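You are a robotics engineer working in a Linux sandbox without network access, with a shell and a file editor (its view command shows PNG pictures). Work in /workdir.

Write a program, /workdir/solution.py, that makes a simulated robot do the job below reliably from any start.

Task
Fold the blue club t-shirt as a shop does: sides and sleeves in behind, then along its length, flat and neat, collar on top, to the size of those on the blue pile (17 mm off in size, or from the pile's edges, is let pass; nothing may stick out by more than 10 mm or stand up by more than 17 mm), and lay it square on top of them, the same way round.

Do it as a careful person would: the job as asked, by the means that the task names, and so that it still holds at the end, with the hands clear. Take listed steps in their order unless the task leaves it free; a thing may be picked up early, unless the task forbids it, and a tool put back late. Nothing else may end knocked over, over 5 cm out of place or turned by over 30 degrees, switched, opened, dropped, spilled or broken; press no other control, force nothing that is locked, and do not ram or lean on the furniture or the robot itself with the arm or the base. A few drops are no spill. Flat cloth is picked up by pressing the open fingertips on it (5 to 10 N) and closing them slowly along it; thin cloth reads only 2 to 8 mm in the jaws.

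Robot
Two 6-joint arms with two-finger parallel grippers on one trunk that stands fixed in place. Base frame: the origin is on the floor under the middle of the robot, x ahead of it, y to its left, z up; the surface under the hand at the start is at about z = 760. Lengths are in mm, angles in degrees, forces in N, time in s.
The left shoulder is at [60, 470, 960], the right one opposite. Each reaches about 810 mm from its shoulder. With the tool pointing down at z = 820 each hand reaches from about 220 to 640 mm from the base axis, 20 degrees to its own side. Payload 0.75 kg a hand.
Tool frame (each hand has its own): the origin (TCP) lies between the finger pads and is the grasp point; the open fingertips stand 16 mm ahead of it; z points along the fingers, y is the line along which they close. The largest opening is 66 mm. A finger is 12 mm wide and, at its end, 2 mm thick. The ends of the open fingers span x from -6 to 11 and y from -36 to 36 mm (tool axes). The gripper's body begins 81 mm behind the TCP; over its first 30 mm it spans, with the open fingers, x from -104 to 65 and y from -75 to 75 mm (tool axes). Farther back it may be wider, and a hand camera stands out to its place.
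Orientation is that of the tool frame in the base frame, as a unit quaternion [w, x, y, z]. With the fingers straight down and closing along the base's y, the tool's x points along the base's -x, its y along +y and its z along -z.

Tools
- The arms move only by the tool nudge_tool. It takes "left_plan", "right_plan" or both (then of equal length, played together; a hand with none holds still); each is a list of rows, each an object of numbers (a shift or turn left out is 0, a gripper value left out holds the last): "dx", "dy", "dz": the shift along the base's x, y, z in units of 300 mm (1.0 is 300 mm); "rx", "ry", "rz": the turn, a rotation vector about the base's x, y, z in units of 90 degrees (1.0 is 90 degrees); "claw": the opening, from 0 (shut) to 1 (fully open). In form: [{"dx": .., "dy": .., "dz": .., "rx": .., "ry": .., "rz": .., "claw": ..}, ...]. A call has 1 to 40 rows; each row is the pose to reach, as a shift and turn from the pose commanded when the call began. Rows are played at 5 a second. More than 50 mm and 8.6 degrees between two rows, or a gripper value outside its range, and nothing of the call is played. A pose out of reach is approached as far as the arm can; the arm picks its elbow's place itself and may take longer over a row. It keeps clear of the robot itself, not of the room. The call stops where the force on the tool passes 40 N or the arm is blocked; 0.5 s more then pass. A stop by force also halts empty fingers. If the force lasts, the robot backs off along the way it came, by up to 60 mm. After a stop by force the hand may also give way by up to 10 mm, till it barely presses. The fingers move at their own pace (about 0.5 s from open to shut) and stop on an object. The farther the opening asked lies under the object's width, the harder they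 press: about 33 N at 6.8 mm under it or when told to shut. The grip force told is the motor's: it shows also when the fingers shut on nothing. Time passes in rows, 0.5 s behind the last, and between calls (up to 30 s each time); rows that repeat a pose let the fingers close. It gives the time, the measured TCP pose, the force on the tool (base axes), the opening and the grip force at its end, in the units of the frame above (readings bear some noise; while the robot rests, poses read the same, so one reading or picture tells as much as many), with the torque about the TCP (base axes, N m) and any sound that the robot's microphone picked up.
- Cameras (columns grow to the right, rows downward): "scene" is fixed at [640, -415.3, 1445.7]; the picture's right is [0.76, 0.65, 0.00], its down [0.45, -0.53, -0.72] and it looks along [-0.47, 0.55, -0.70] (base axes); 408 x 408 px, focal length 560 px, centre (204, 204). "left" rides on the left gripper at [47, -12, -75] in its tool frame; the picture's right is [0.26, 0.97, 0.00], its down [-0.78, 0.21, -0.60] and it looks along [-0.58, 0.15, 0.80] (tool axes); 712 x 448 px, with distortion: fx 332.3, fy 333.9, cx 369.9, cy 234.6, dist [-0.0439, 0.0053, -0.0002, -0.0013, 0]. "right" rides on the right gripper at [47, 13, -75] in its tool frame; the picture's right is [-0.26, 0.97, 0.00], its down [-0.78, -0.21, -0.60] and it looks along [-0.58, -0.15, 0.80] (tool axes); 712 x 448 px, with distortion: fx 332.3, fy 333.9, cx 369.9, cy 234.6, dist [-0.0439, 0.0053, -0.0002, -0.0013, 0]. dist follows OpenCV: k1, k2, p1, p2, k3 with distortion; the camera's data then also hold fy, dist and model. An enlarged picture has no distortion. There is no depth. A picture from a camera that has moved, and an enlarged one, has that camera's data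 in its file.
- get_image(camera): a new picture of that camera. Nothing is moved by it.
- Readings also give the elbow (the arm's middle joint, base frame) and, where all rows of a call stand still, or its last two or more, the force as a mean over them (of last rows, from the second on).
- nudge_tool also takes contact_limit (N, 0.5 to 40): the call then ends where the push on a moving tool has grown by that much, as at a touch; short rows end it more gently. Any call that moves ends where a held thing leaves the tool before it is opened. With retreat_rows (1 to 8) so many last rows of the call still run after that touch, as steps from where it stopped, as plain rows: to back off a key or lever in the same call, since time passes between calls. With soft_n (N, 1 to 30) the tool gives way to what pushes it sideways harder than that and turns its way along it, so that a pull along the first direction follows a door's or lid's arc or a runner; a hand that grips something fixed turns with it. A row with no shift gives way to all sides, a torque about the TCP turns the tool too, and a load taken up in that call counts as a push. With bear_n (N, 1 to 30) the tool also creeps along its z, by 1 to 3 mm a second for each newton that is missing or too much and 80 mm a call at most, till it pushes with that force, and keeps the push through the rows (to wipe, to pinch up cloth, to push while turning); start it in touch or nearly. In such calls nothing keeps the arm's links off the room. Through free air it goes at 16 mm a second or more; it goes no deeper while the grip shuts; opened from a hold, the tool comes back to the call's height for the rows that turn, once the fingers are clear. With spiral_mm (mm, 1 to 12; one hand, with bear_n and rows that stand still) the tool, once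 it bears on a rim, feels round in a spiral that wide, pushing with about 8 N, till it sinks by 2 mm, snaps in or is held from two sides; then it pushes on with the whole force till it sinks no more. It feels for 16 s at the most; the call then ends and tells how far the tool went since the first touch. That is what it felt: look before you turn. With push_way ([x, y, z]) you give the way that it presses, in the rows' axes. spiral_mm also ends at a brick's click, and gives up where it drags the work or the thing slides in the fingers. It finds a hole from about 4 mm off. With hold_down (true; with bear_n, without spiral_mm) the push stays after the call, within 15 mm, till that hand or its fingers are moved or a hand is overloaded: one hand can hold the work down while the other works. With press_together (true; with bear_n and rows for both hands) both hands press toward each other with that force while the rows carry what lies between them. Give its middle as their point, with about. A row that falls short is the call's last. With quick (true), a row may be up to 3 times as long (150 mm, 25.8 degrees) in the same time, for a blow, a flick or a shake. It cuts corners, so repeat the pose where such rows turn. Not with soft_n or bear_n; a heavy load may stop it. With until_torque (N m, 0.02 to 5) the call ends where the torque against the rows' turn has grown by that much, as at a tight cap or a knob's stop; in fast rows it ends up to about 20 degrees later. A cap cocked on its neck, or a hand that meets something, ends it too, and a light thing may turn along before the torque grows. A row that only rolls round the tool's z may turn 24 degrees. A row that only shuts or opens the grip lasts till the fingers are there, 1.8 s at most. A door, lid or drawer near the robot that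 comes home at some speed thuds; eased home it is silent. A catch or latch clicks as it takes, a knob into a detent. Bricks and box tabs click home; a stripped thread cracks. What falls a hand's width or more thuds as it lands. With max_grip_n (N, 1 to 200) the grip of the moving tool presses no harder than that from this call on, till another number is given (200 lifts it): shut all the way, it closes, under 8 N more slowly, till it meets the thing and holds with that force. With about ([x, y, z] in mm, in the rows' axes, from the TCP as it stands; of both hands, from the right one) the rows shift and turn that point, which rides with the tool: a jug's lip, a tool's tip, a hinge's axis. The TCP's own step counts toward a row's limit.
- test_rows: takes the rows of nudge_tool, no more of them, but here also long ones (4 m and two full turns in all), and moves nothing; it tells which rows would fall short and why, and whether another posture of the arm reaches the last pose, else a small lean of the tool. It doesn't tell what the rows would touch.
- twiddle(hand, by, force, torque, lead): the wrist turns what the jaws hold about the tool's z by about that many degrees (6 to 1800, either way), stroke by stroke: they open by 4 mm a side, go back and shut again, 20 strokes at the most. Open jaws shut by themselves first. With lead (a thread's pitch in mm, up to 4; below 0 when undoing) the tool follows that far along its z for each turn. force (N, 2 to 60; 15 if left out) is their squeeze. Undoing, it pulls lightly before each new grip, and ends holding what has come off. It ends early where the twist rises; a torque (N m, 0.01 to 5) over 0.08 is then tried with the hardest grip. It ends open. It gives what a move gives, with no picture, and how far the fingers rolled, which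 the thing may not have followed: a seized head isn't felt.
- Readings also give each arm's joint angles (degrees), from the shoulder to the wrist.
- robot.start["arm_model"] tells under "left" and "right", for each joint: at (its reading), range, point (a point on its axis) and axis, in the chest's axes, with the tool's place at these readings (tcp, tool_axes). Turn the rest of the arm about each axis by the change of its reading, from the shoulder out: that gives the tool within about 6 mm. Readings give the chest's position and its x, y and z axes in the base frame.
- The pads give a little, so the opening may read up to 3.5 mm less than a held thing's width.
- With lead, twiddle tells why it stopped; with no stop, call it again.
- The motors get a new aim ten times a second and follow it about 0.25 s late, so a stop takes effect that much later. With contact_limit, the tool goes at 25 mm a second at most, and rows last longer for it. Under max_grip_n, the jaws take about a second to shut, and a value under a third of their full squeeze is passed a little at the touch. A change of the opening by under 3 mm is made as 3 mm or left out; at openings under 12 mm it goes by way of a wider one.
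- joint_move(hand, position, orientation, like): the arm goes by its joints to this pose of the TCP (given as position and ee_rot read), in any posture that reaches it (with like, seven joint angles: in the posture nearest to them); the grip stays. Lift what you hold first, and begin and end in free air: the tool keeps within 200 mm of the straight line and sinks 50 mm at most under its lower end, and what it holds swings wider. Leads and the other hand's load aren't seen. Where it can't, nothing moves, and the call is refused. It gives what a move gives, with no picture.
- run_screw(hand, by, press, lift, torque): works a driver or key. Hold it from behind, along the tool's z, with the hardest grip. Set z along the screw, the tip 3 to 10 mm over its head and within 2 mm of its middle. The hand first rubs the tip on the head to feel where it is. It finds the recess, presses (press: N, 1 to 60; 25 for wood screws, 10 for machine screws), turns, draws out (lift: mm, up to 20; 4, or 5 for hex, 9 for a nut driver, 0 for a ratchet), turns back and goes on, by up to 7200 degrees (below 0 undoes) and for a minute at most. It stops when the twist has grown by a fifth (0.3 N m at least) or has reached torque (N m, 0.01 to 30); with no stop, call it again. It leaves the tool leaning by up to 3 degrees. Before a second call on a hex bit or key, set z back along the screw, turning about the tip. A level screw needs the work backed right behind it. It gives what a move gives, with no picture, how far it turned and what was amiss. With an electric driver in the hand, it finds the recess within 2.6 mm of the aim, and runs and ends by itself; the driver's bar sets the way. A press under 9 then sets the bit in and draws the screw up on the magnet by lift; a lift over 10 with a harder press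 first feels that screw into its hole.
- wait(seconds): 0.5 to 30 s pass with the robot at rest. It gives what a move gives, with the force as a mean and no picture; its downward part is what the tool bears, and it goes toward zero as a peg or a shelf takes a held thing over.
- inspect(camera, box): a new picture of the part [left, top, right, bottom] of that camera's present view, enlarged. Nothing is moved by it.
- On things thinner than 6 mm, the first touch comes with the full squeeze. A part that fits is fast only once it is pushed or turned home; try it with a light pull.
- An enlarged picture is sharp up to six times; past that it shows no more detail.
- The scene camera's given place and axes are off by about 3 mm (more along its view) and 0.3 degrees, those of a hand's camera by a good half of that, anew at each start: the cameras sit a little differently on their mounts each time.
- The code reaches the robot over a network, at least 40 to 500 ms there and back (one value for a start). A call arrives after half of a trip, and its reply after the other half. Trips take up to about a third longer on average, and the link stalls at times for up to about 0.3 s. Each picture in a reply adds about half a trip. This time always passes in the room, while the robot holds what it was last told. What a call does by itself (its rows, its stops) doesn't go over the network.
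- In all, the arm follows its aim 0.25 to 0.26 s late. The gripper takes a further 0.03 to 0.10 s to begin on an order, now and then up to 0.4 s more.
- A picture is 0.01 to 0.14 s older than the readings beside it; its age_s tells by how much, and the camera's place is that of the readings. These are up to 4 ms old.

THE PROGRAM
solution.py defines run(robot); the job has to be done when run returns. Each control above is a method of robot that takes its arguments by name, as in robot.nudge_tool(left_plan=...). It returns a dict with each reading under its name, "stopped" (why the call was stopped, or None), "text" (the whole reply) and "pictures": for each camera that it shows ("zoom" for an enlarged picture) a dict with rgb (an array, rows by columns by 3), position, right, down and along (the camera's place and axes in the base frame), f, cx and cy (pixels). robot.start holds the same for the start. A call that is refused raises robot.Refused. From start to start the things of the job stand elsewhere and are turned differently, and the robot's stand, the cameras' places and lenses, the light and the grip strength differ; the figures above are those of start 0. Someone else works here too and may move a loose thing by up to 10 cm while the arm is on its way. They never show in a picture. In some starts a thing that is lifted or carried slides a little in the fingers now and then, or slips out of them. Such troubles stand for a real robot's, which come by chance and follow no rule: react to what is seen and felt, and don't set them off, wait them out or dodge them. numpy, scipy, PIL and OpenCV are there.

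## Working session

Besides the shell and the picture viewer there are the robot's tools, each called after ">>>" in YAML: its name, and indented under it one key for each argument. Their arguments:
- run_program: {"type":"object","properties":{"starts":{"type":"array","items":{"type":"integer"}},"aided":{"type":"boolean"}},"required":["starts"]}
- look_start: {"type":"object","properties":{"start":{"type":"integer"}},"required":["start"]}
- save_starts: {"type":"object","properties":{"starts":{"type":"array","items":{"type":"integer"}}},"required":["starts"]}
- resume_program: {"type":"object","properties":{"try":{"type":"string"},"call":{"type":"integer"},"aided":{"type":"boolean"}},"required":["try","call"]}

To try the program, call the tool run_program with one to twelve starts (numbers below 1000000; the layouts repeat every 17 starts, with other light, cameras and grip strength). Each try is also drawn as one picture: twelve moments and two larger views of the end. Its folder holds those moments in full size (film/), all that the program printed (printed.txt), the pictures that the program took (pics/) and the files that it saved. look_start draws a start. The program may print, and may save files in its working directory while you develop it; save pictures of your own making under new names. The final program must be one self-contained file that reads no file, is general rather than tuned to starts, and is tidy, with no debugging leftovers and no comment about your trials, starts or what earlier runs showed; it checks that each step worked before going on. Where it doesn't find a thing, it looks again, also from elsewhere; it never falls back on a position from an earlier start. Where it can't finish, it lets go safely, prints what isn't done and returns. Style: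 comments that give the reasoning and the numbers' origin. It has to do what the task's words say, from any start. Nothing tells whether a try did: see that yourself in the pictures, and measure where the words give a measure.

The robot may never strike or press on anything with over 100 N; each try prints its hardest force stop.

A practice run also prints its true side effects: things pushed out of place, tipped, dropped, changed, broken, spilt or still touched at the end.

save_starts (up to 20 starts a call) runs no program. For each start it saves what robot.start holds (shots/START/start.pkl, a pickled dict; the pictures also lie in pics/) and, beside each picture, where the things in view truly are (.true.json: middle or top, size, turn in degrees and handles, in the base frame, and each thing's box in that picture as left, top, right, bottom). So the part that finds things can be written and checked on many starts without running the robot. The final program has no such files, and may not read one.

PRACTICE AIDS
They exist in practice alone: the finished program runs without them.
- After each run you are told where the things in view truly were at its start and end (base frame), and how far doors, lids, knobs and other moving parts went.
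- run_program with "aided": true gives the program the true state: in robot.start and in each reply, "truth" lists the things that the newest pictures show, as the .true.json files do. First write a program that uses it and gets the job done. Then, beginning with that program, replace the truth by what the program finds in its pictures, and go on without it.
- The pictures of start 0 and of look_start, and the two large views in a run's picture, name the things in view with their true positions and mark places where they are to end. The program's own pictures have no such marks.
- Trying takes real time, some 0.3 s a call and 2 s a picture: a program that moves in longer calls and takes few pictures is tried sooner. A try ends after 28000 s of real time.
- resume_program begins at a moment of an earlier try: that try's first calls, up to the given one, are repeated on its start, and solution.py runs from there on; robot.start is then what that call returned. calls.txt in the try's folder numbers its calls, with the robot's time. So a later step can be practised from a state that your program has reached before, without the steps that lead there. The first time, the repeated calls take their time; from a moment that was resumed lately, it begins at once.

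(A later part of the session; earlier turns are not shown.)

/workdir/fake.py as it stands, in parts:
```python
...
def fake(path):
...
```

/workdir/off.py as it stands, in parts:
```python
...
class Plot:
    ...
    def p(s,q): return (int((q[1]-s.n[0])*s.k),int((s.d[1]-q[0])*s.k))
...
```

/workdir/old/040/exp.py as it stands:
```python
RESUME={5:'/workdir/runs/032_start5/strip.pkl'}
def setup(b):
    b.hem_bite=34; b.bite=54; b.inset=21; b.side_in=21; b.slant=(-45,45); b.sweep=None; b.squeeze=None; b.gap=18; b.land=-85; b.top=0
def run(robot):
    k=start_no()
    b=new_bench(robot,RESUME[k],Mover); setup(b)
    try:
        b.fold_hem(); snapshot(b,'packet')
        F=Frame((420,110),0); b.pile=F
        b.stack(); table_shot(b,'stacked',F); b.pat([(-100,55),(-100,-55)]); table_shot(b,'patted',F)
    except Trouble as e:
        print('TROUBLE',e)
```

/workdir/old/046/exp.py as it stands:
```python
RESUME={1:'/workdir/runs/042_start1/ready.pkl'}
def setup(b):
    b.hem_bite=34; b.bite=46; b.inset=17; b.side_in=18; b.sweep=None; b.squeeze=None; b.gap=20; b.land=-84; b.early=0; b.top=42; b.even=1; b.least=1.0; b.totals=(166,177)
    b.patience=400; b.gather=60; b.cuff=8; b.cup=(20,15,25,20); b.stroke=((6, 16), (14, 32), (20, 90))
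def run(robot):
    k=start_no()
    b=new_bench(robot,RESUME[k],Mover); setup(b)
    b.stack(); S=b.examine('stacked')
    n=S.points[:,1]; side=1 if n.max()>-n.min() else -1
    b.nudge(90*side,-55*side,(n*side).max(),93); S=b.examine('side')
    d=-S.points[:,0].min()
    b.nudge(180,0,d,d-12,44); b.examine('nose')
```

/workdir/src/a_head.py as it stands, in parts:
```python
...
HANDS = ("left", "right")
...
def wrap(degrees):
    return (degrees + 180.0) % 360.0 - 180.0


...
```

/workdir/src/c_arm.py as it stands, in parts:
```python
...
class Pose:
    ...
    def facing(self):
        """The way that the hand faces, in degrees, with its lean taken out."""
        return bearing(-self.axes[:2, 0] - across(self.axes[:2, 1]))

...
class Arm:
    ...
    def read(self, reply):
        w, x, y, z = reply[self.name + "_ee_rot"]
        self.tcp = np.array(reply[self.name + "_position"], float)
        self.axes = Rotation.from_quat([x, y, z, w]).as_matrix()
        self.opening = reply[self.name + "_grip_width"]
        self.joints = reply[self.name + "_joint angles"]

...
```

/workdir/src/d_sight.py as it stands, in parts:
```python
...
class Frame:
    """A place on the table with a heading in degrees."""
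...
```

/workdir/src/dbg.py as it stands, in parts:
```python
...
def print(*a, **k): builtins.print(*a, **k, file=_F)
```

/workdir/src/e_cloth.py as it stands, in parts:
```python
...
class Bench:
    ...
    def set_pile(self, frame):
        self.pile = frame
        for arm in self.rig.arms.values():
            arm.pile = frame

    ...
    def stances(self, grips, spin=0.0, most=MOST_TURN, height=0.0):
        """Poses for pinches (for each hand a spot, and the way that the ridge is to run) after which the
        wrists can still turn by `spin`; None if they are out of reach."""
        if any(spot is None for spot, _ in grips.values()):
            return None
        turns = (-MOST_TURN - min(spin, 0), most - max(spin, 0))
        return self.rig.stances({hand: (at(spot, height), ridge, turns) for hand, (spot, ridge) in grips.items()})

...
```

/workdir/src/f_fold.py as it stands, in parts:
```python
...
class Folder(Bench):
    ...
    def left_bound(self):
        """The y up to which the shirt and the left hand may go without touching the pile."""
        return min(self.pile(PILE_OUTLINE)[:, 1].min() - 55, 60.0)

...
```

View /workdir/v/m.png

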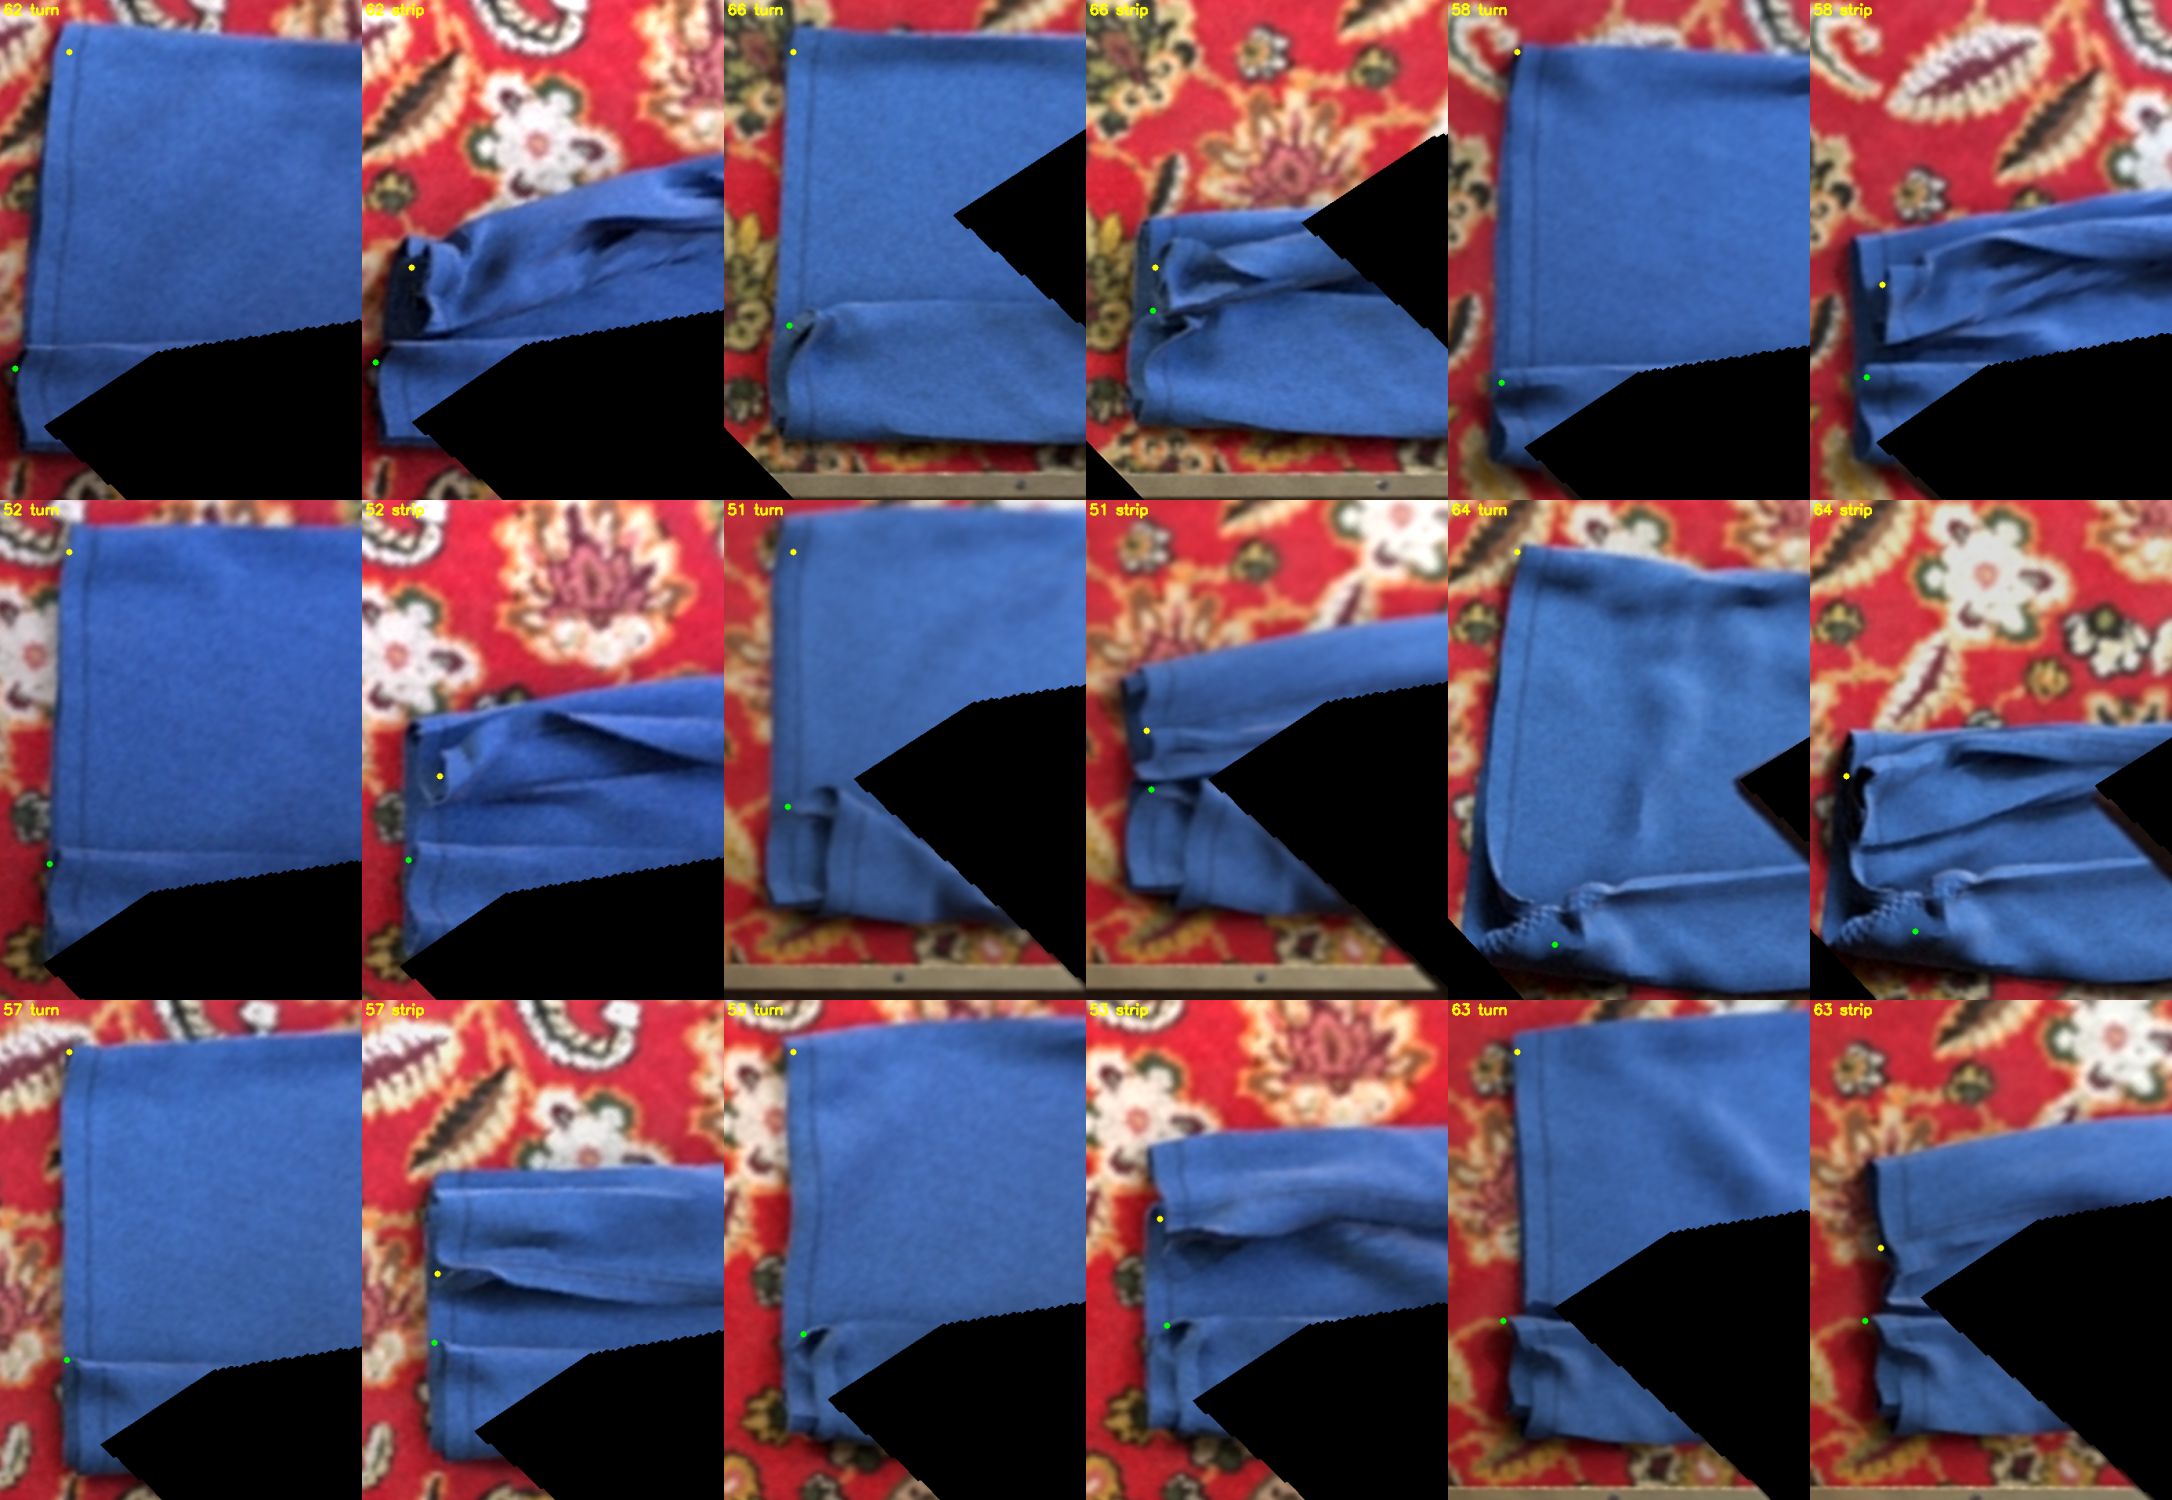

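```bash
cd /workdir && cat > t53.py <<'E'
exec(open('fake.py').read())
import builtins
b=fake('runs/056_start57/0223_strip.pkl'); b.set_pile(Frame((476,230),0))
def d(p): return '--------------' if not p else ' '.join('%4d/%2d'%(q.facing(),np.degrees(np.arccos(min(1,-q.axes[2,2])))) for q in p.values())
for x in (380,400,420,440,460):
  for y in (-35,-10,15,40):
    F=Frame((x,y),-87); r=[]
    for w in (140,155,170):
        r.append(d(b.stances({h:(F((12,n)),F.angle+90) for h,n in zip(HANDS,(w/2-14,14-w/2))})))
    G=Frame((x+8,y),-91)
    builtins.print(x,y,' | '.join(r),' far:',d(b.stances({'left':(G((17,149)),G.angle),'right':(G((310,240)),G.angle)})))
E
python3 t53.py; python3 crop.py '*_turn' 056 0 420 -480 60 0.8 4 51@282 52@414 67@555 67@427 51@380 62@303 66@205 52@278
```

```text
380 -35 -112/36 -176/11 | -112/36    3/23 | -107/31    3/20  far:  -76/43   89/ 0
380 -10 -------------- | -------------- | -116/31    3/20  far:  -81/39   89/ 0
380 15   -7/ 4    3/39 | -------------- | --------------  far:  -86/36   89/ 0
380 40    3/ 0    2/36 |    3/ 0 -177/12 |    3/ 3 -176/ 8  far:  -85/27   89/ 7
400 -35 -106/36 -177/12 |  -56/20    3/44 |  -37/20    2/44  far:  -71/51   89/11
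400 -10 -112/27 -177/15 |  -37/15    3/44 |  -21/15    3/44  far:  -76/43   89/15
400 15  -11/ 8    3/48 |   -2/11    7/44 |   -1/15    3/44  far:  -81/39   84/15
400 40    3/ 3 -177/23 |    3/ 3 -176/15 |    3/ 8 -176/15  far:  -71/27   84/19
420 -35  -72/23 -177/31 |  -46/24 -177/36 |  -37/23  178/31  far:  -51/48   78/23
420 -10  -67/15 -177/36 |  -36/20 -177/36 |  -22/20  178/31  far:  -61/44   79/28
420 15  -36/12 -172/36 |    3/20 -177/36 |   -1/19 -177/27  far:  -70/39   78/27
420 40    2/ 8  178/27 |    2/12 -177/27 |    3/12 -177/20  far:  -50/27   79/31
440 -35  -72/27 -177/31 |  -56/28 -177/36 |  -36/28 -177/36  far: --------------
440 -10  -67/20 -172/36 |  -42/20 -177/36 |  -21/23 -177/36  far:  -50/48   74/36
440 15  -56/15 -172/36 |   -7/20 -177/36 |   -1/23 -177/31  far:  -61/43   73/39
440 40   -2/11 -177/36 |    3/15 -177/31 |   -2/15 -177/23  far:  -36/31   69/36
460 -35  -72/31 -176/31 |  -62/31 -176/31 |  -36/32 -172/36  far: --------------
460 -10  -66/28    8/48 |  -41/23 -172/36 |  -27/28 -172/36  far: --------------
460 15  -67/19 -172/36 |  -32/20 -172/36 |  -17/23 -177/36  far:  -31/48   63/39
460 40  -57/15 -172/35 |   -1/19 -177/36 |    2/23 -177/31  far:  -31/40   63/44
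```

```bash
cd /workdir && cp v/m.png v/a.png; cat > t54.py <<'E'
exec(open('fake.py').read())
import builtins
from multiprocessing import Pool
LAY={0:(294,572,216,1),1:(242,445,362,29),4:(244,464,293,-27),7:(243,476,192,-13),8:(244,517,263,17),9:(292,474,309,-24),10:(296,503,250,-5),12:(294,488,257,18),13:(342,594,359,26),14:(292,577,222,-17),15:(342,566,253,-5),16:(291,532,238,-26)}
b=fake('runs/056_start57/0223_strip.pkl')
def off(p,r): return '--' if not p else '%2d'%max(abs(wrap(2*(q.facing()-r))/2) for q in p.values())
def one(k):
    e,px,py,a=LAY[k]; b.set_pile(Frame((px,py),a)); out='%2d e%d lb%3d'%(k,e,b.left_bound())
    for y in (-33,0,20,35,50):
        r=[]
        for dx in (-25,0,15):
            x=max(e+117,415)+dx; G=Frame((x,y),-90-dx/6); F=Frame((x-8,y+3),-87-dx/8)
            r.append(off(b.stances({'left':(G((14,149)),G.angle),'right':(G((310,240)),G.angle)}),G.angle)+'/'+off(b.stances({h:(F((12,n)),F.angle+90) for h,n in zip(HANDS,(68,-68))}),F.angle+90))
        out+=' | %3d: '%y+' '.join(r)
    return out
for r in Pool(2).map(one,LAY): builtins.print(r)
E
python3 t54.py
```

```text
 0 e294 lb 60 | -33: 10/60 24/45 --/50 |   0: 14/-- 30/15 25/ 5 |  20: 10/10 35/ 5 50/ 4 |  35: 10/ 0 25/ 0 65/ 0 |  50: 10/ 0 14/ 0 35/ 0
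 1 e242 lb 60 | -33: 10/60 20/45 --/50 |   0: 10/-- 10/15 20/ 5 |  20: 10/10  5/ 5 15/ 4 |  35: 10/ 0  5/ 0 10/ 0 |  50: 10/ 0 10/ 0  9/ 0
 4 e244 lb 60 | -33: 10/60 20/45 --/50 |   0: 10/-- 10/15 20/ 5 |  20: 10/10 10/ 5 15/ 4 |  35: 10/ 0  5/ 0 15/ 0 |  50: 10/ 0 10/ 0 15/ 0
 7 e243 lb 31 | -33: 40/64 45/45 --/50 |   0: 14/-- 65/15 65/ 5 |  20: 10/10 35/ 5 75/ 4 |  35: 10/ 0 25/ 0 85/ 0 |  50: 10/ 0 14/ 0 35/ 0
 8 e244 lb 60 | -33: 10/60 20/45 --/50 |   0: 10/-- 10/15 20/ 5 |  20: 10/10 10/ 5 15/ 4 |  35: 10/ 0  5/ 0 15/ 0 |  50: 10/ 0 10/ 0  9/ 0
 9 e292 lb 60 | -33: 10/60 20/45 --/50 |   0: 10/-- 10/15 20/ 5 |  20: 10/10  5/ 5 15/ 4 |  35: 10/ 0  5/ 0 10/ 0 |  50: 10/ 0 10/ 0  9/ 0
10 e296 lb 60 | -33: 10/60 20/45 --/50 |   0: 10/-- 14/15 25/ 5 |  20: 10/10 10/ 5 20/ 4 |  35: 10/ 0 25/ 0 30/ 0 |  50: 10/ 0 14/ 0 35/ 0
12 e294 lb 60 | -33: 10/60 20/45 --/50 |   0: 10/-- 10/15 20/ 5 |  20: 10/10 10/ 5 15/ 4 |  35: 10/ 0  5/ 0 15/ 0 |  50: 10/ 0 10/ 0  9/ 0
13 e342 lb 60 | -33: 25/35 --/39 --/45 |   0: 30/ 5 30/25 --/39 |  20: 30/ 0 25/ 4 40/15 |  35: 30/ 4 25/ 4 30/ 4 |  50: 30/ 0 25/ 0 25/ 0
14 e292 lb 57 | -33: 10/60 20/45 --/50 |   0: 10/-- 20/15 25/ 5 |  20: 10/10 35/ 5 40/ 4 |  35: 10/ 0 25/ 0 50/ 0 |  50: 10/ 0 14/ 0 35/ 0
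15 e342 lb 60 | -33: 25/35 --/39 --/45 |   0: 30/ 5 30/25 --/39 |  20: 30/ 0 30/ 4 40/15 |  35: 30/ 4 35/ 4 40/ 4 |  50: 30/ 0 50/ 0 50/ 0
16 e291 lb 60 | -33: 10/60 24/45 --/50 |   0: 14/-- 30/15 35/ 5 |  20: 10/10 35/ 5 45/ 4 |  35: 10/ 0 25/ 0 55/ 0 |  50: 10/ 0 14/ 0 35/ 0
```

View /workdir/v/a.png

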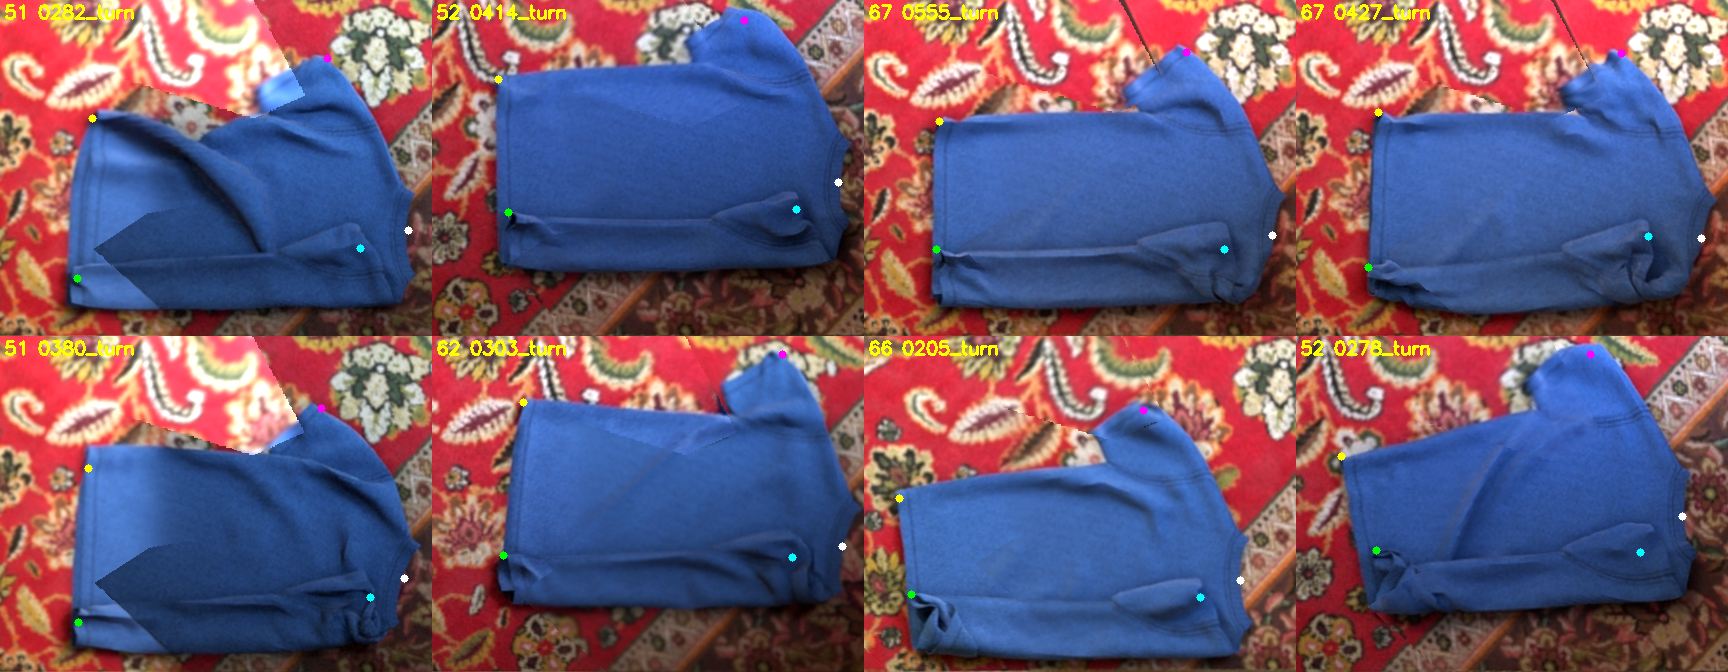

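```bash
cd /workdir && ls && wc -l src/*.py && cat mk.sh st.sh res.sh exp.py
```

```text
crop.py
exp.py
exp_land.py
exp_v.py
fake.py
lib0.py
mk.sh
mont.py
o0.py
off.py
old
old_c_arm.py
old_c_arm2.py
old_xlib.py
pics
probe.py
res.sh
runs
seq.py
shots
solution.py
src
st.sh
start0
t1.py
t10.py
t11.py
t12.py
t13.py
t14.py
t15.py
t16.py
t17.py
t18.py
t19.py
t2.py
t20.py
t21.py
t22.py
t23.py
t24.py
t25.py
t26.py
t27.py
t28.py
t29.py
t3.py
t30.py
t31.py
t32.py
t33.py
t34.py
t35.py
t36.py
t37.py
t38.py
t39.py
t4.py
t40.py
t41.py
t42.py
t43.py
t44.py
t45.py
t46.py
t47.py
t48.py
t49.py
t5.py
t50.py
t51.py
t52.py
t53.py
t54.py
t6.py
t7.py
t8.py
t9.py
t_body.py
t_body2.py
t_lag.py
t_map.py
t_reach.py
t_survey.py
v
var.sh
xlib.py
    70 src/a_head.py
   241 src/b_view.py
   409 src/c_arm.py
   318 src/d_sight.py
    67 src/dbg.py
   212 src/e_cloth.py
   296 src/f_fold.py
   156 src/g_pile.py
   168 src/h_stack.py
  1937 total
#!/bin/bash
# ./mk.sh [exp]: practice program (library + debugging aids + experiment);  ./mk.sh final: the clean program
cd /workdir
if [ "$1" = final ]; then cat src/[a-z]_*.py | grep -v '#D$' > solution.py
else cat src/[a-z]_*.py src/dbg.py xlib.py ${1:-exp.py} > solution.py; fi
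python3 -c "import ast;ast.parse(open('/workdir/solution.py').read())"; date
#!/bin/bash
cd /workdir; date; for d in $(ls -d runs/$1_start* | sort -V); do echo "${d#runs/}: $(grep -h '^[a-z0-9_]* truth\|^TROUBLE\|^EXAM\|^Not done\|^home corners' $d/log.txt | grep -v onpile | sed 's/ truth.*//; s/ corners.*//; s/^EXAM //; s/ reach.*//; s/^TROUBLE t=[0-9]* Trouble//; s/^0*//' | cut -c1-90 | tr '\n' ' ')"; echo; done
#!/bin/bash
# ./res.sh RUN...: results of experiment runs
cd /workdir; F=""; for r in "$@"; do for d in runs/${r}_*; do echo "== $d"; grep -E "^EXAM|_exam corners|TROUBLE|DBG landed|DBG close" $d/log.txt | sed -E 's/np.float64\(([0-9]+)\.[0-9]+\)/\1/g; s/array//g; s/located.*//' | cut -c1-230; tail -n 3 $d/printed.txt; F="$F $(ls $d/*_exam.png | head -1)"; done; done; python3 mont.py 2 450 $F; date
LAST_ROUND=600
_late=Stacker.square_up
def square_up(self):
    global LAST_ROUND
    LAST_ROUND=5000
    try: _late(self)
    finally: LAST_ROUND=600
Stacker.square_up=square_up
_run=run
def run(robot):
    _LOG['model']={k:robot.start[k] for k in ('arm_model','chest position')}
    home=Stacker.bring_home
    def bh(self): home(self); self.look(['left']); shirt_report(self,'home')
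    Stacker.bring_home=bh
    _run(Spy(robot))
```

```bash
cd /workdir && cat src/a_head.py src/b_view.py
```

```text
import re
from contextlib import suppress

import numpy as np
import cv2
from scipy import ndimage
from scipy.optimize import least_squares
from scipy.spatial.transform import Rotation

HANDS = ("left", "right")
TABLE_Z = 760.0
UP = np.array([0.0, 0.0, 1.0])


def unit(v):
    v = np.asarray(v, float)
    return v / max(np.linalg.norm(v), 1e-9)


def norm(v):
    return float(np.linalg.norm(v))


def rot(vector):
    """Rotation matrix of a rotation vector in radians."""
    return cv2.Rodrigues(np.asarray(vector, float))[0]


def rotvec(matrix):
    return Rotation.from_matrix(matrix).as_rotvec()


def at(xy, height=0.0):
    """The point so far above the table."""
    return np.array([xy[0], xy[1], TABLE_Z + height])


def across(v):
    """A plane vector turned a quarter turn to the left."""
    return np.array([-v[1], v[0]])


def heading(degrees):
    return np.array([np.cos(np.radians(degrees)), np.sin(np.radians(degrees))])


def bearing(v):
    return float(np.degrees(np.arctan2(v[1], v[0])))


def wrap(degrees):
    return (degrees + 180.0) % 360.0 - 180.0


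def first(options):
    """The first of the options that is there; None if none is."""
    return next(filter(None, options), None)


def disc(radius):
    return cv2.getStructuringElement(cv2.MORPH_ELLIPSE, (2 * radius + 1,) * 2)


def grow(mask, radius):
    return cv2.dilate(mask.astype(np.uint8), disc(radius)) > 0


def shrink(mask, radius):
    return cv2.erode(mask.astype(np.uint8), disc(radius)) > 0


# ---------------------------------------------------------------- pictures

# Top views are drawn on one grid over the table: rows run along x, columns along y.
CELL = 1.5
GRID_ORIGIN = np.array([150.0, -810.0])
GRID_SHAPE = (520, 1000)

# Outlines of the fingers in the left camera, as tangents (right, down); the right
# camera is its mirror image. They are drawn a little wide, as the mounts vary.
OPEN_FINGERS = (
    [(-1.3, -0.27), (-0.30, -0.335), (-0.30, -0.21), (-0.90, 0.78), (-1.3, 0.78)],
    [(0.325, -0.175), (0.262, -0.07), (0.435, 0.78), (1.3, 0.78), (1.3, 0.30), (0.87, 0.13)],
)
SHUT_FINGERS = (
    [(0.01, -0.26), (-0.30, -0.13), (-0.52, -0.16), (-0.67, -0.07), (-0.79, 0.20), (-0.80, 0.38),
     (-1.1, 0.78), (1.0, 0.78), (0.91, 0.35), (0.82, 0.13), (0.46, 0.05)],
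)


def to_cells(xy):
    """Table coordinates to (column, row) of the grid."""
    return ((np.asarray(xy, float)[..., :2] - GRID_ORIGIN) / CELL)[..., ::-1]


def from_cells(cells):
    return np.asarray(cells, float)[..., ::-1] * CELL + GRID_ORIGIN


GRID_XY = from_cells(np.dstack(np.meshgrid(np.arange(GRID_SHAPE[1]),
                                           np.arange(GRID_SHAPE[0])))).astype(np.float32)


def blueness(rgb):
    """How much of a pixel's colour is blue over red, -1 to 1, whatever its brightness."""
    rgb = rgb.astype(np.float32)
    return (rgb[..., 2] - rgb[..., 0]) / (rgb[..., 2] + rgb[..., 0] + 16.0)


class View:
    """One picture with its camera; place and axes are corrected once it has been located."""

    def __init__(self, picture, camera, opening=None):
        self.camera = camera
        self.rgb = np.asarray(picture["rgb"])
        self.told_place = np.array(picture["position"], float)
        axes = np.array([picture["right"], picture["down"], picture["along"]], float).T
        self.told_axes = Rotation.from_matrix(axes).as_matrix()
        self.place, self.axes = self.told_place.copy(), self.told_axes.copy()
        self.focal = np.array([picture["f"], picture.get("fy", picture["f"])], float)
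        self.centre = np.array([picture["cx"], picture["cy"]], float)
        self.dist = np.array(picture.get("dist", np.zeros(5)), float)
        self.located = False
        self.clear = np.ones(self.rgb.shape[:2], np.uint8)
        if opening is not None:
            for outline in OPEN_FINGERS if opening > 60 else SHUT_FINGERS + OPEN_FINGERS * (opening > 12):
                outline = np.array(outline) * (1 if camera == "left" else -1, 1)
                cv2.fillPoly(self.clear, [np.int32(np.round(self.pixels(outline)))], 0)

    def pixels(self, tangents):
        x, y = tangents[..., 0], tangents[..., 1]
        k1, k2, p1, p2, k3 = self.dist.astype(x.dtype)
        r2 = np.minimum(x * x + y * y, 3.0)
        gain = 1 + r2 * (k1 + r2 * (k2 + r2 * k3))
        u = x * gain + 2 * p1 * x * y + p2 * (r2 + 2 * x * x)
        v = y * gain + 2 * p2 * x * y + p1 * (r2 + 2 * y * y)
        return np.stack([u, v], -1) * self.focal.astype(x.dtype) + self.centre.astype(x.dtype)

    def tangents(self, points):
        """Directions of base-frame points in the camera; points behind it land far outside."""
        points = np.asarray(points)
        local = (points - self.place.astype(points.dtype)) @ self.axes.astype(points.dtype)
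        return np.where(local[..., 2:] > 5, local[..., :2] / np.maximum(local[..., 2:], 5), 3)

    def project(self, points):
        return self.pixels(self.tangents(points))

    def rays(self, pixels):
        matrix = np.array([[self.focal[0], 0, self.centre[0]], [0, self.focal[1], self.centre[1]], [0, 0, 1]])
        flat = cv2.undistortPoints(np.asarray(pixels, float).reshape(-1, 1, 2), matrix, self.dist)[:, 0]
        return np.c_[flat, np.ones(len(flat))] @ self.axes.T

    def on_plane(self, pixels, height=0.0):
        rays = self.rays(pixels)
        return (self.place + rays * ((TABLE_Z + height - self.place[2]) / rays[:, 2:]))[:, :2]

    def from_above(self, height=0.0):
        """The picture redrawn on the grid: colours, what is seen, and mm per pixel there."""
        points = np.dstack([GRID_XY, np.full(GRID_SHAPE, TABLE_Z + height, np.float32)])
        uv = np.ascontiguousarray(self.project(points), np.float32)
        colours = cv2.remap(self.rgb, uv, None, cv2.INTER_LINEAR)
        seen = cv2.remap(self.clear * 255, uv, None, cv2.INTER_LINEAR) > 250
        offset = points - self.place.astype(np.float32)
        reach = np.linalg.norm(offset, axis=2)
        depth = np.maximum(offset @ self.axes[:, 2].astype(np.float32), 1)
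        coarse = np.sqrt(depth ** 3 / max(self.place[2] - TABLE_Z - height, 1)) / self.focal[0]
        return colours, seen & (reach < 4 * (self.place[2] - TABLE_Z)), coarse.astype(np.float32)

    def pattern(self):
        """The table cover's pattern from above, free of the lighting, and where it shows."""
        colours, seen, coarse = self.from_above()
        smooth = cv2.GaussianBlur(colours, (0, 0), 1.0)
        blue = shrink(blueness(smooth) > 0.15, 3)
        lit = cv2.blur(smooth.max(2), (9, 9)) > 14
        seen = shrink(seen & lit & ~grow(blue, 7), 1) & (coarse < 4.5)
        weight = seen.astype(np.float32)
        green = np.log(smooth[..., 1].astype(np.float32) + 12)
        mean = cv2.GaussianBlur(green * weight, (0, 0), 6) / (cv2.GaussianBlur(weight, (0, 0), 6) + 1e-6)
        return (green - mean) * weight, seen, coarse


def match_patches(pattern, seen, reference, known, search, half=14, most=110):
    """Pairs of table points that show the same piece of pattern in two top views."""
    size = (2 * half + 1,) * 2
    whole = cv2.blur(seen.astype(np.float32), size) > 0.97
    whole &= cv2.blur(pattern * pattern, size) > 0.08 ** 2
    whole &= cv2.blur(known.astype(np.float32), size) > 0.8
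    margin = half + search
    whole[:margin] = whole[-margin - 1:] = whole[:, :margin] = whole[:, -margin - 1:] = False
    stride = max(6, int(np.sqrt(whole.sum() / most)))
    pairs = []
    for row, col in np.argwhere(whole[::stride, ::stride]) * stride:
        patch = pattern[row - half:row + half + 1, col - half:col + half + 1]
        area = reference[row - margin:row + margin + 1, col - margin:col + margin + 1]
        score = cv2.matchTemplate(area, patch, cv2.TM_CCOEFF_NORMED)
        _, best, _, (u, v) = cv2.minMaxLoc(score)
        if best < 0.55 or not (0 < u < 2 * search and 0 < v < 2 * search):
            continue
        du = (score[v, u + 1] - score[v, u - 1]) / (2 * (2 * best - score[v, u + 1] - score[v, u - 1]) + 1e-9)
        dv = (score[v + 1, u] - score[v - 1, u]) / (2 * (2 * best - score[v + 1, u] - score[v - 1, u]) + 1e-9)
        pairs.append([(col, row), (col + u + du - search, row + v + dv - search)])
    return from_cells(np.array(pairs, float).reshape(-1, 2, 2))


def consistent(pairs, tolerance):
    """The pairs that one mapping between two views of a plane explains."""
    if len(pairs) < 8:
        return pairs[:0]
    _, good = cv2.findHomography(pairs[:, 0], pairs[:, 1], cv2.RANSAC, tolerance)
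    good = np.zeros(len(pairs), bool) if good is None else good[:, 0] > 0
    return pairs[good] if good.sum() >= max(8, 0.3 * len(pairs)) else pairs[:0]


def local_rays(view, xy):
    return (np.c_[xy, np.full(len(xy), TABLE_Z)] - view.place) @ view.axes


def hit_table(place, axes, rays):
    rays = rays @ axes.T
    return place[:2] + rays[:, :2] * ((TABLE_Z - place[2]) / rays[:, 2:])


class TableMap:
    """The pattern of the table cover as a map, on which every later picture is located.

    The arms' readings are degrees off, which is centimetres on the table; the
    pattern gives a camera's place to about a millimetre.
    """

    def __init__(self, views):
        for search, tolerance in ((40, 5.0), (10, 2.5), (4, 1.5)):
            links = self.adjust(views, search, tolerance)
        self.sum = np.zeros(GRID_SHAPE, np.float32)
        self.weight = np.zeros(GRID_SHAPE, np.float32)
        for view, count in zip(views, links):
            view.located = count >= 25
            if view.located:
                self.add(view)

    @staticmethod
    def adjust(views, search, tolerance):
        """Move all cameras till their pictures agree; the told poses are weak anchors."""
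        tops = [view.pattern() for view in views]
        ties, links = [], np.zeros(len(views), int)
        for i in range(len(views)):
            for j in range(i):
                pairs = consistent(match_patches(*tops[i][:2], *tops[j][:2], search, most=50), tolerance)
                if len(pairs):
                    ties.append((i, j, local_rays(views[i], pairs[:, 0]), local_rays(views[j], pairs[:, 1])))
                    links[[i, j]] += len(pairs)
        # Errors of the told poses as the robot's description gives them (mm, radians).
        slack = np.array([[3] * 3 + [0.005] * 3 if v.camera == "scene" else [7] * 3 + [0.07] * 3 for v in views])

        now = np.array([np.r_[v.place - v.told_place, rotvec(v.axes @ v.told_axes.T)] for v in views])

        def poses(x):
            moves = now + x.reshape(-1, 6) * slack
            return [(v.told_place + d[:3], rot(d[3:]) @ v.told_axes) for v, d in zip(views, moves)]

        def misfit(x):
            cameras = poses(x)
            gaps = [(hit_table(*cameras[i], a) - hit_table(*cameras[j], b)).ravel() for i, j, a, b in ties]
            return np.concatenate([gap / np.sqrt(1 + np.abs(gap)) for gap in gaps] + [x + (now / slack).ravel()])

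        for view, pose in zip(views, poses(least_squares(misfit, np.zeros(now.size), max_nfev=15).x)):
            view.place, view.axes = pose
        return links

    def add(self, view, only_new=False):
        pattern, seen, coarse = view.pattern()
        weight = seen / np.maximum(coarse, 1.0) ** 4
        if only_new:
            weight[self.weight > 0] *= 0.05
        self.sum += pattern * weight
        self.weight += weight

    def locate(self, view, search=30):
        """Correct a view's pose by the map; it keeps its predicted pose if too little pattern shows."""
        reference = self.sum / (self.weight + 1e-9)
        place, axes = view.place, view.axes
        slack = np.array([6.0] * 3 + [0.03] * 3)
        for reach, tolerance in ((search, 4.0), (5, 1.5)):
            pattern, seen, _ = view.pattern()
            pairs = consistent(match_patches(pattern, seen, reference, self.weight > 0, reach), tolerance)
            if len(pairs) < 12:
                view.place, view.axes = place, axes
                return False
            rays = local_rays(view, pairs[:, 0])

            def misfit(x):
                d = x * slack
                return np.r_[(hit_table(place + d[:3], rot(d[3:]) @ axes, rays) - pairs[:, 1]).ravel(), x]

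            fit = least_squares(misfit, np.zeros(6))
            view.place, view.axes = place + (fit.x * slack)[:3], rot((fit.x * slack)[3:]) @ axes
        view.located = True
        return True


def top_view(views, height=0.0):
    """One picture from above, each spot taken from the views that show it best."""
    total = np.zeros(GRID_SHAPE + (3,), np.float32)
    weights = np.zeros(GRID_SHAPE, np.float32)
    for view in views:
        colours, seen, coarse = view.from_above(height)
        inward = np.minimum(cv2.distanceTransform(seen.astype(np.uint8), cv2.DIST_L2, 3) / 15, 1)
        weight = inward ** 2 / np.maximum(coarse, 0.7) ** 6
        total += colours * weight[..., None]
        weights += weight
    return (total / (weights[..., None] + 1e-12)).astype(np.uint8), weights > 0
```

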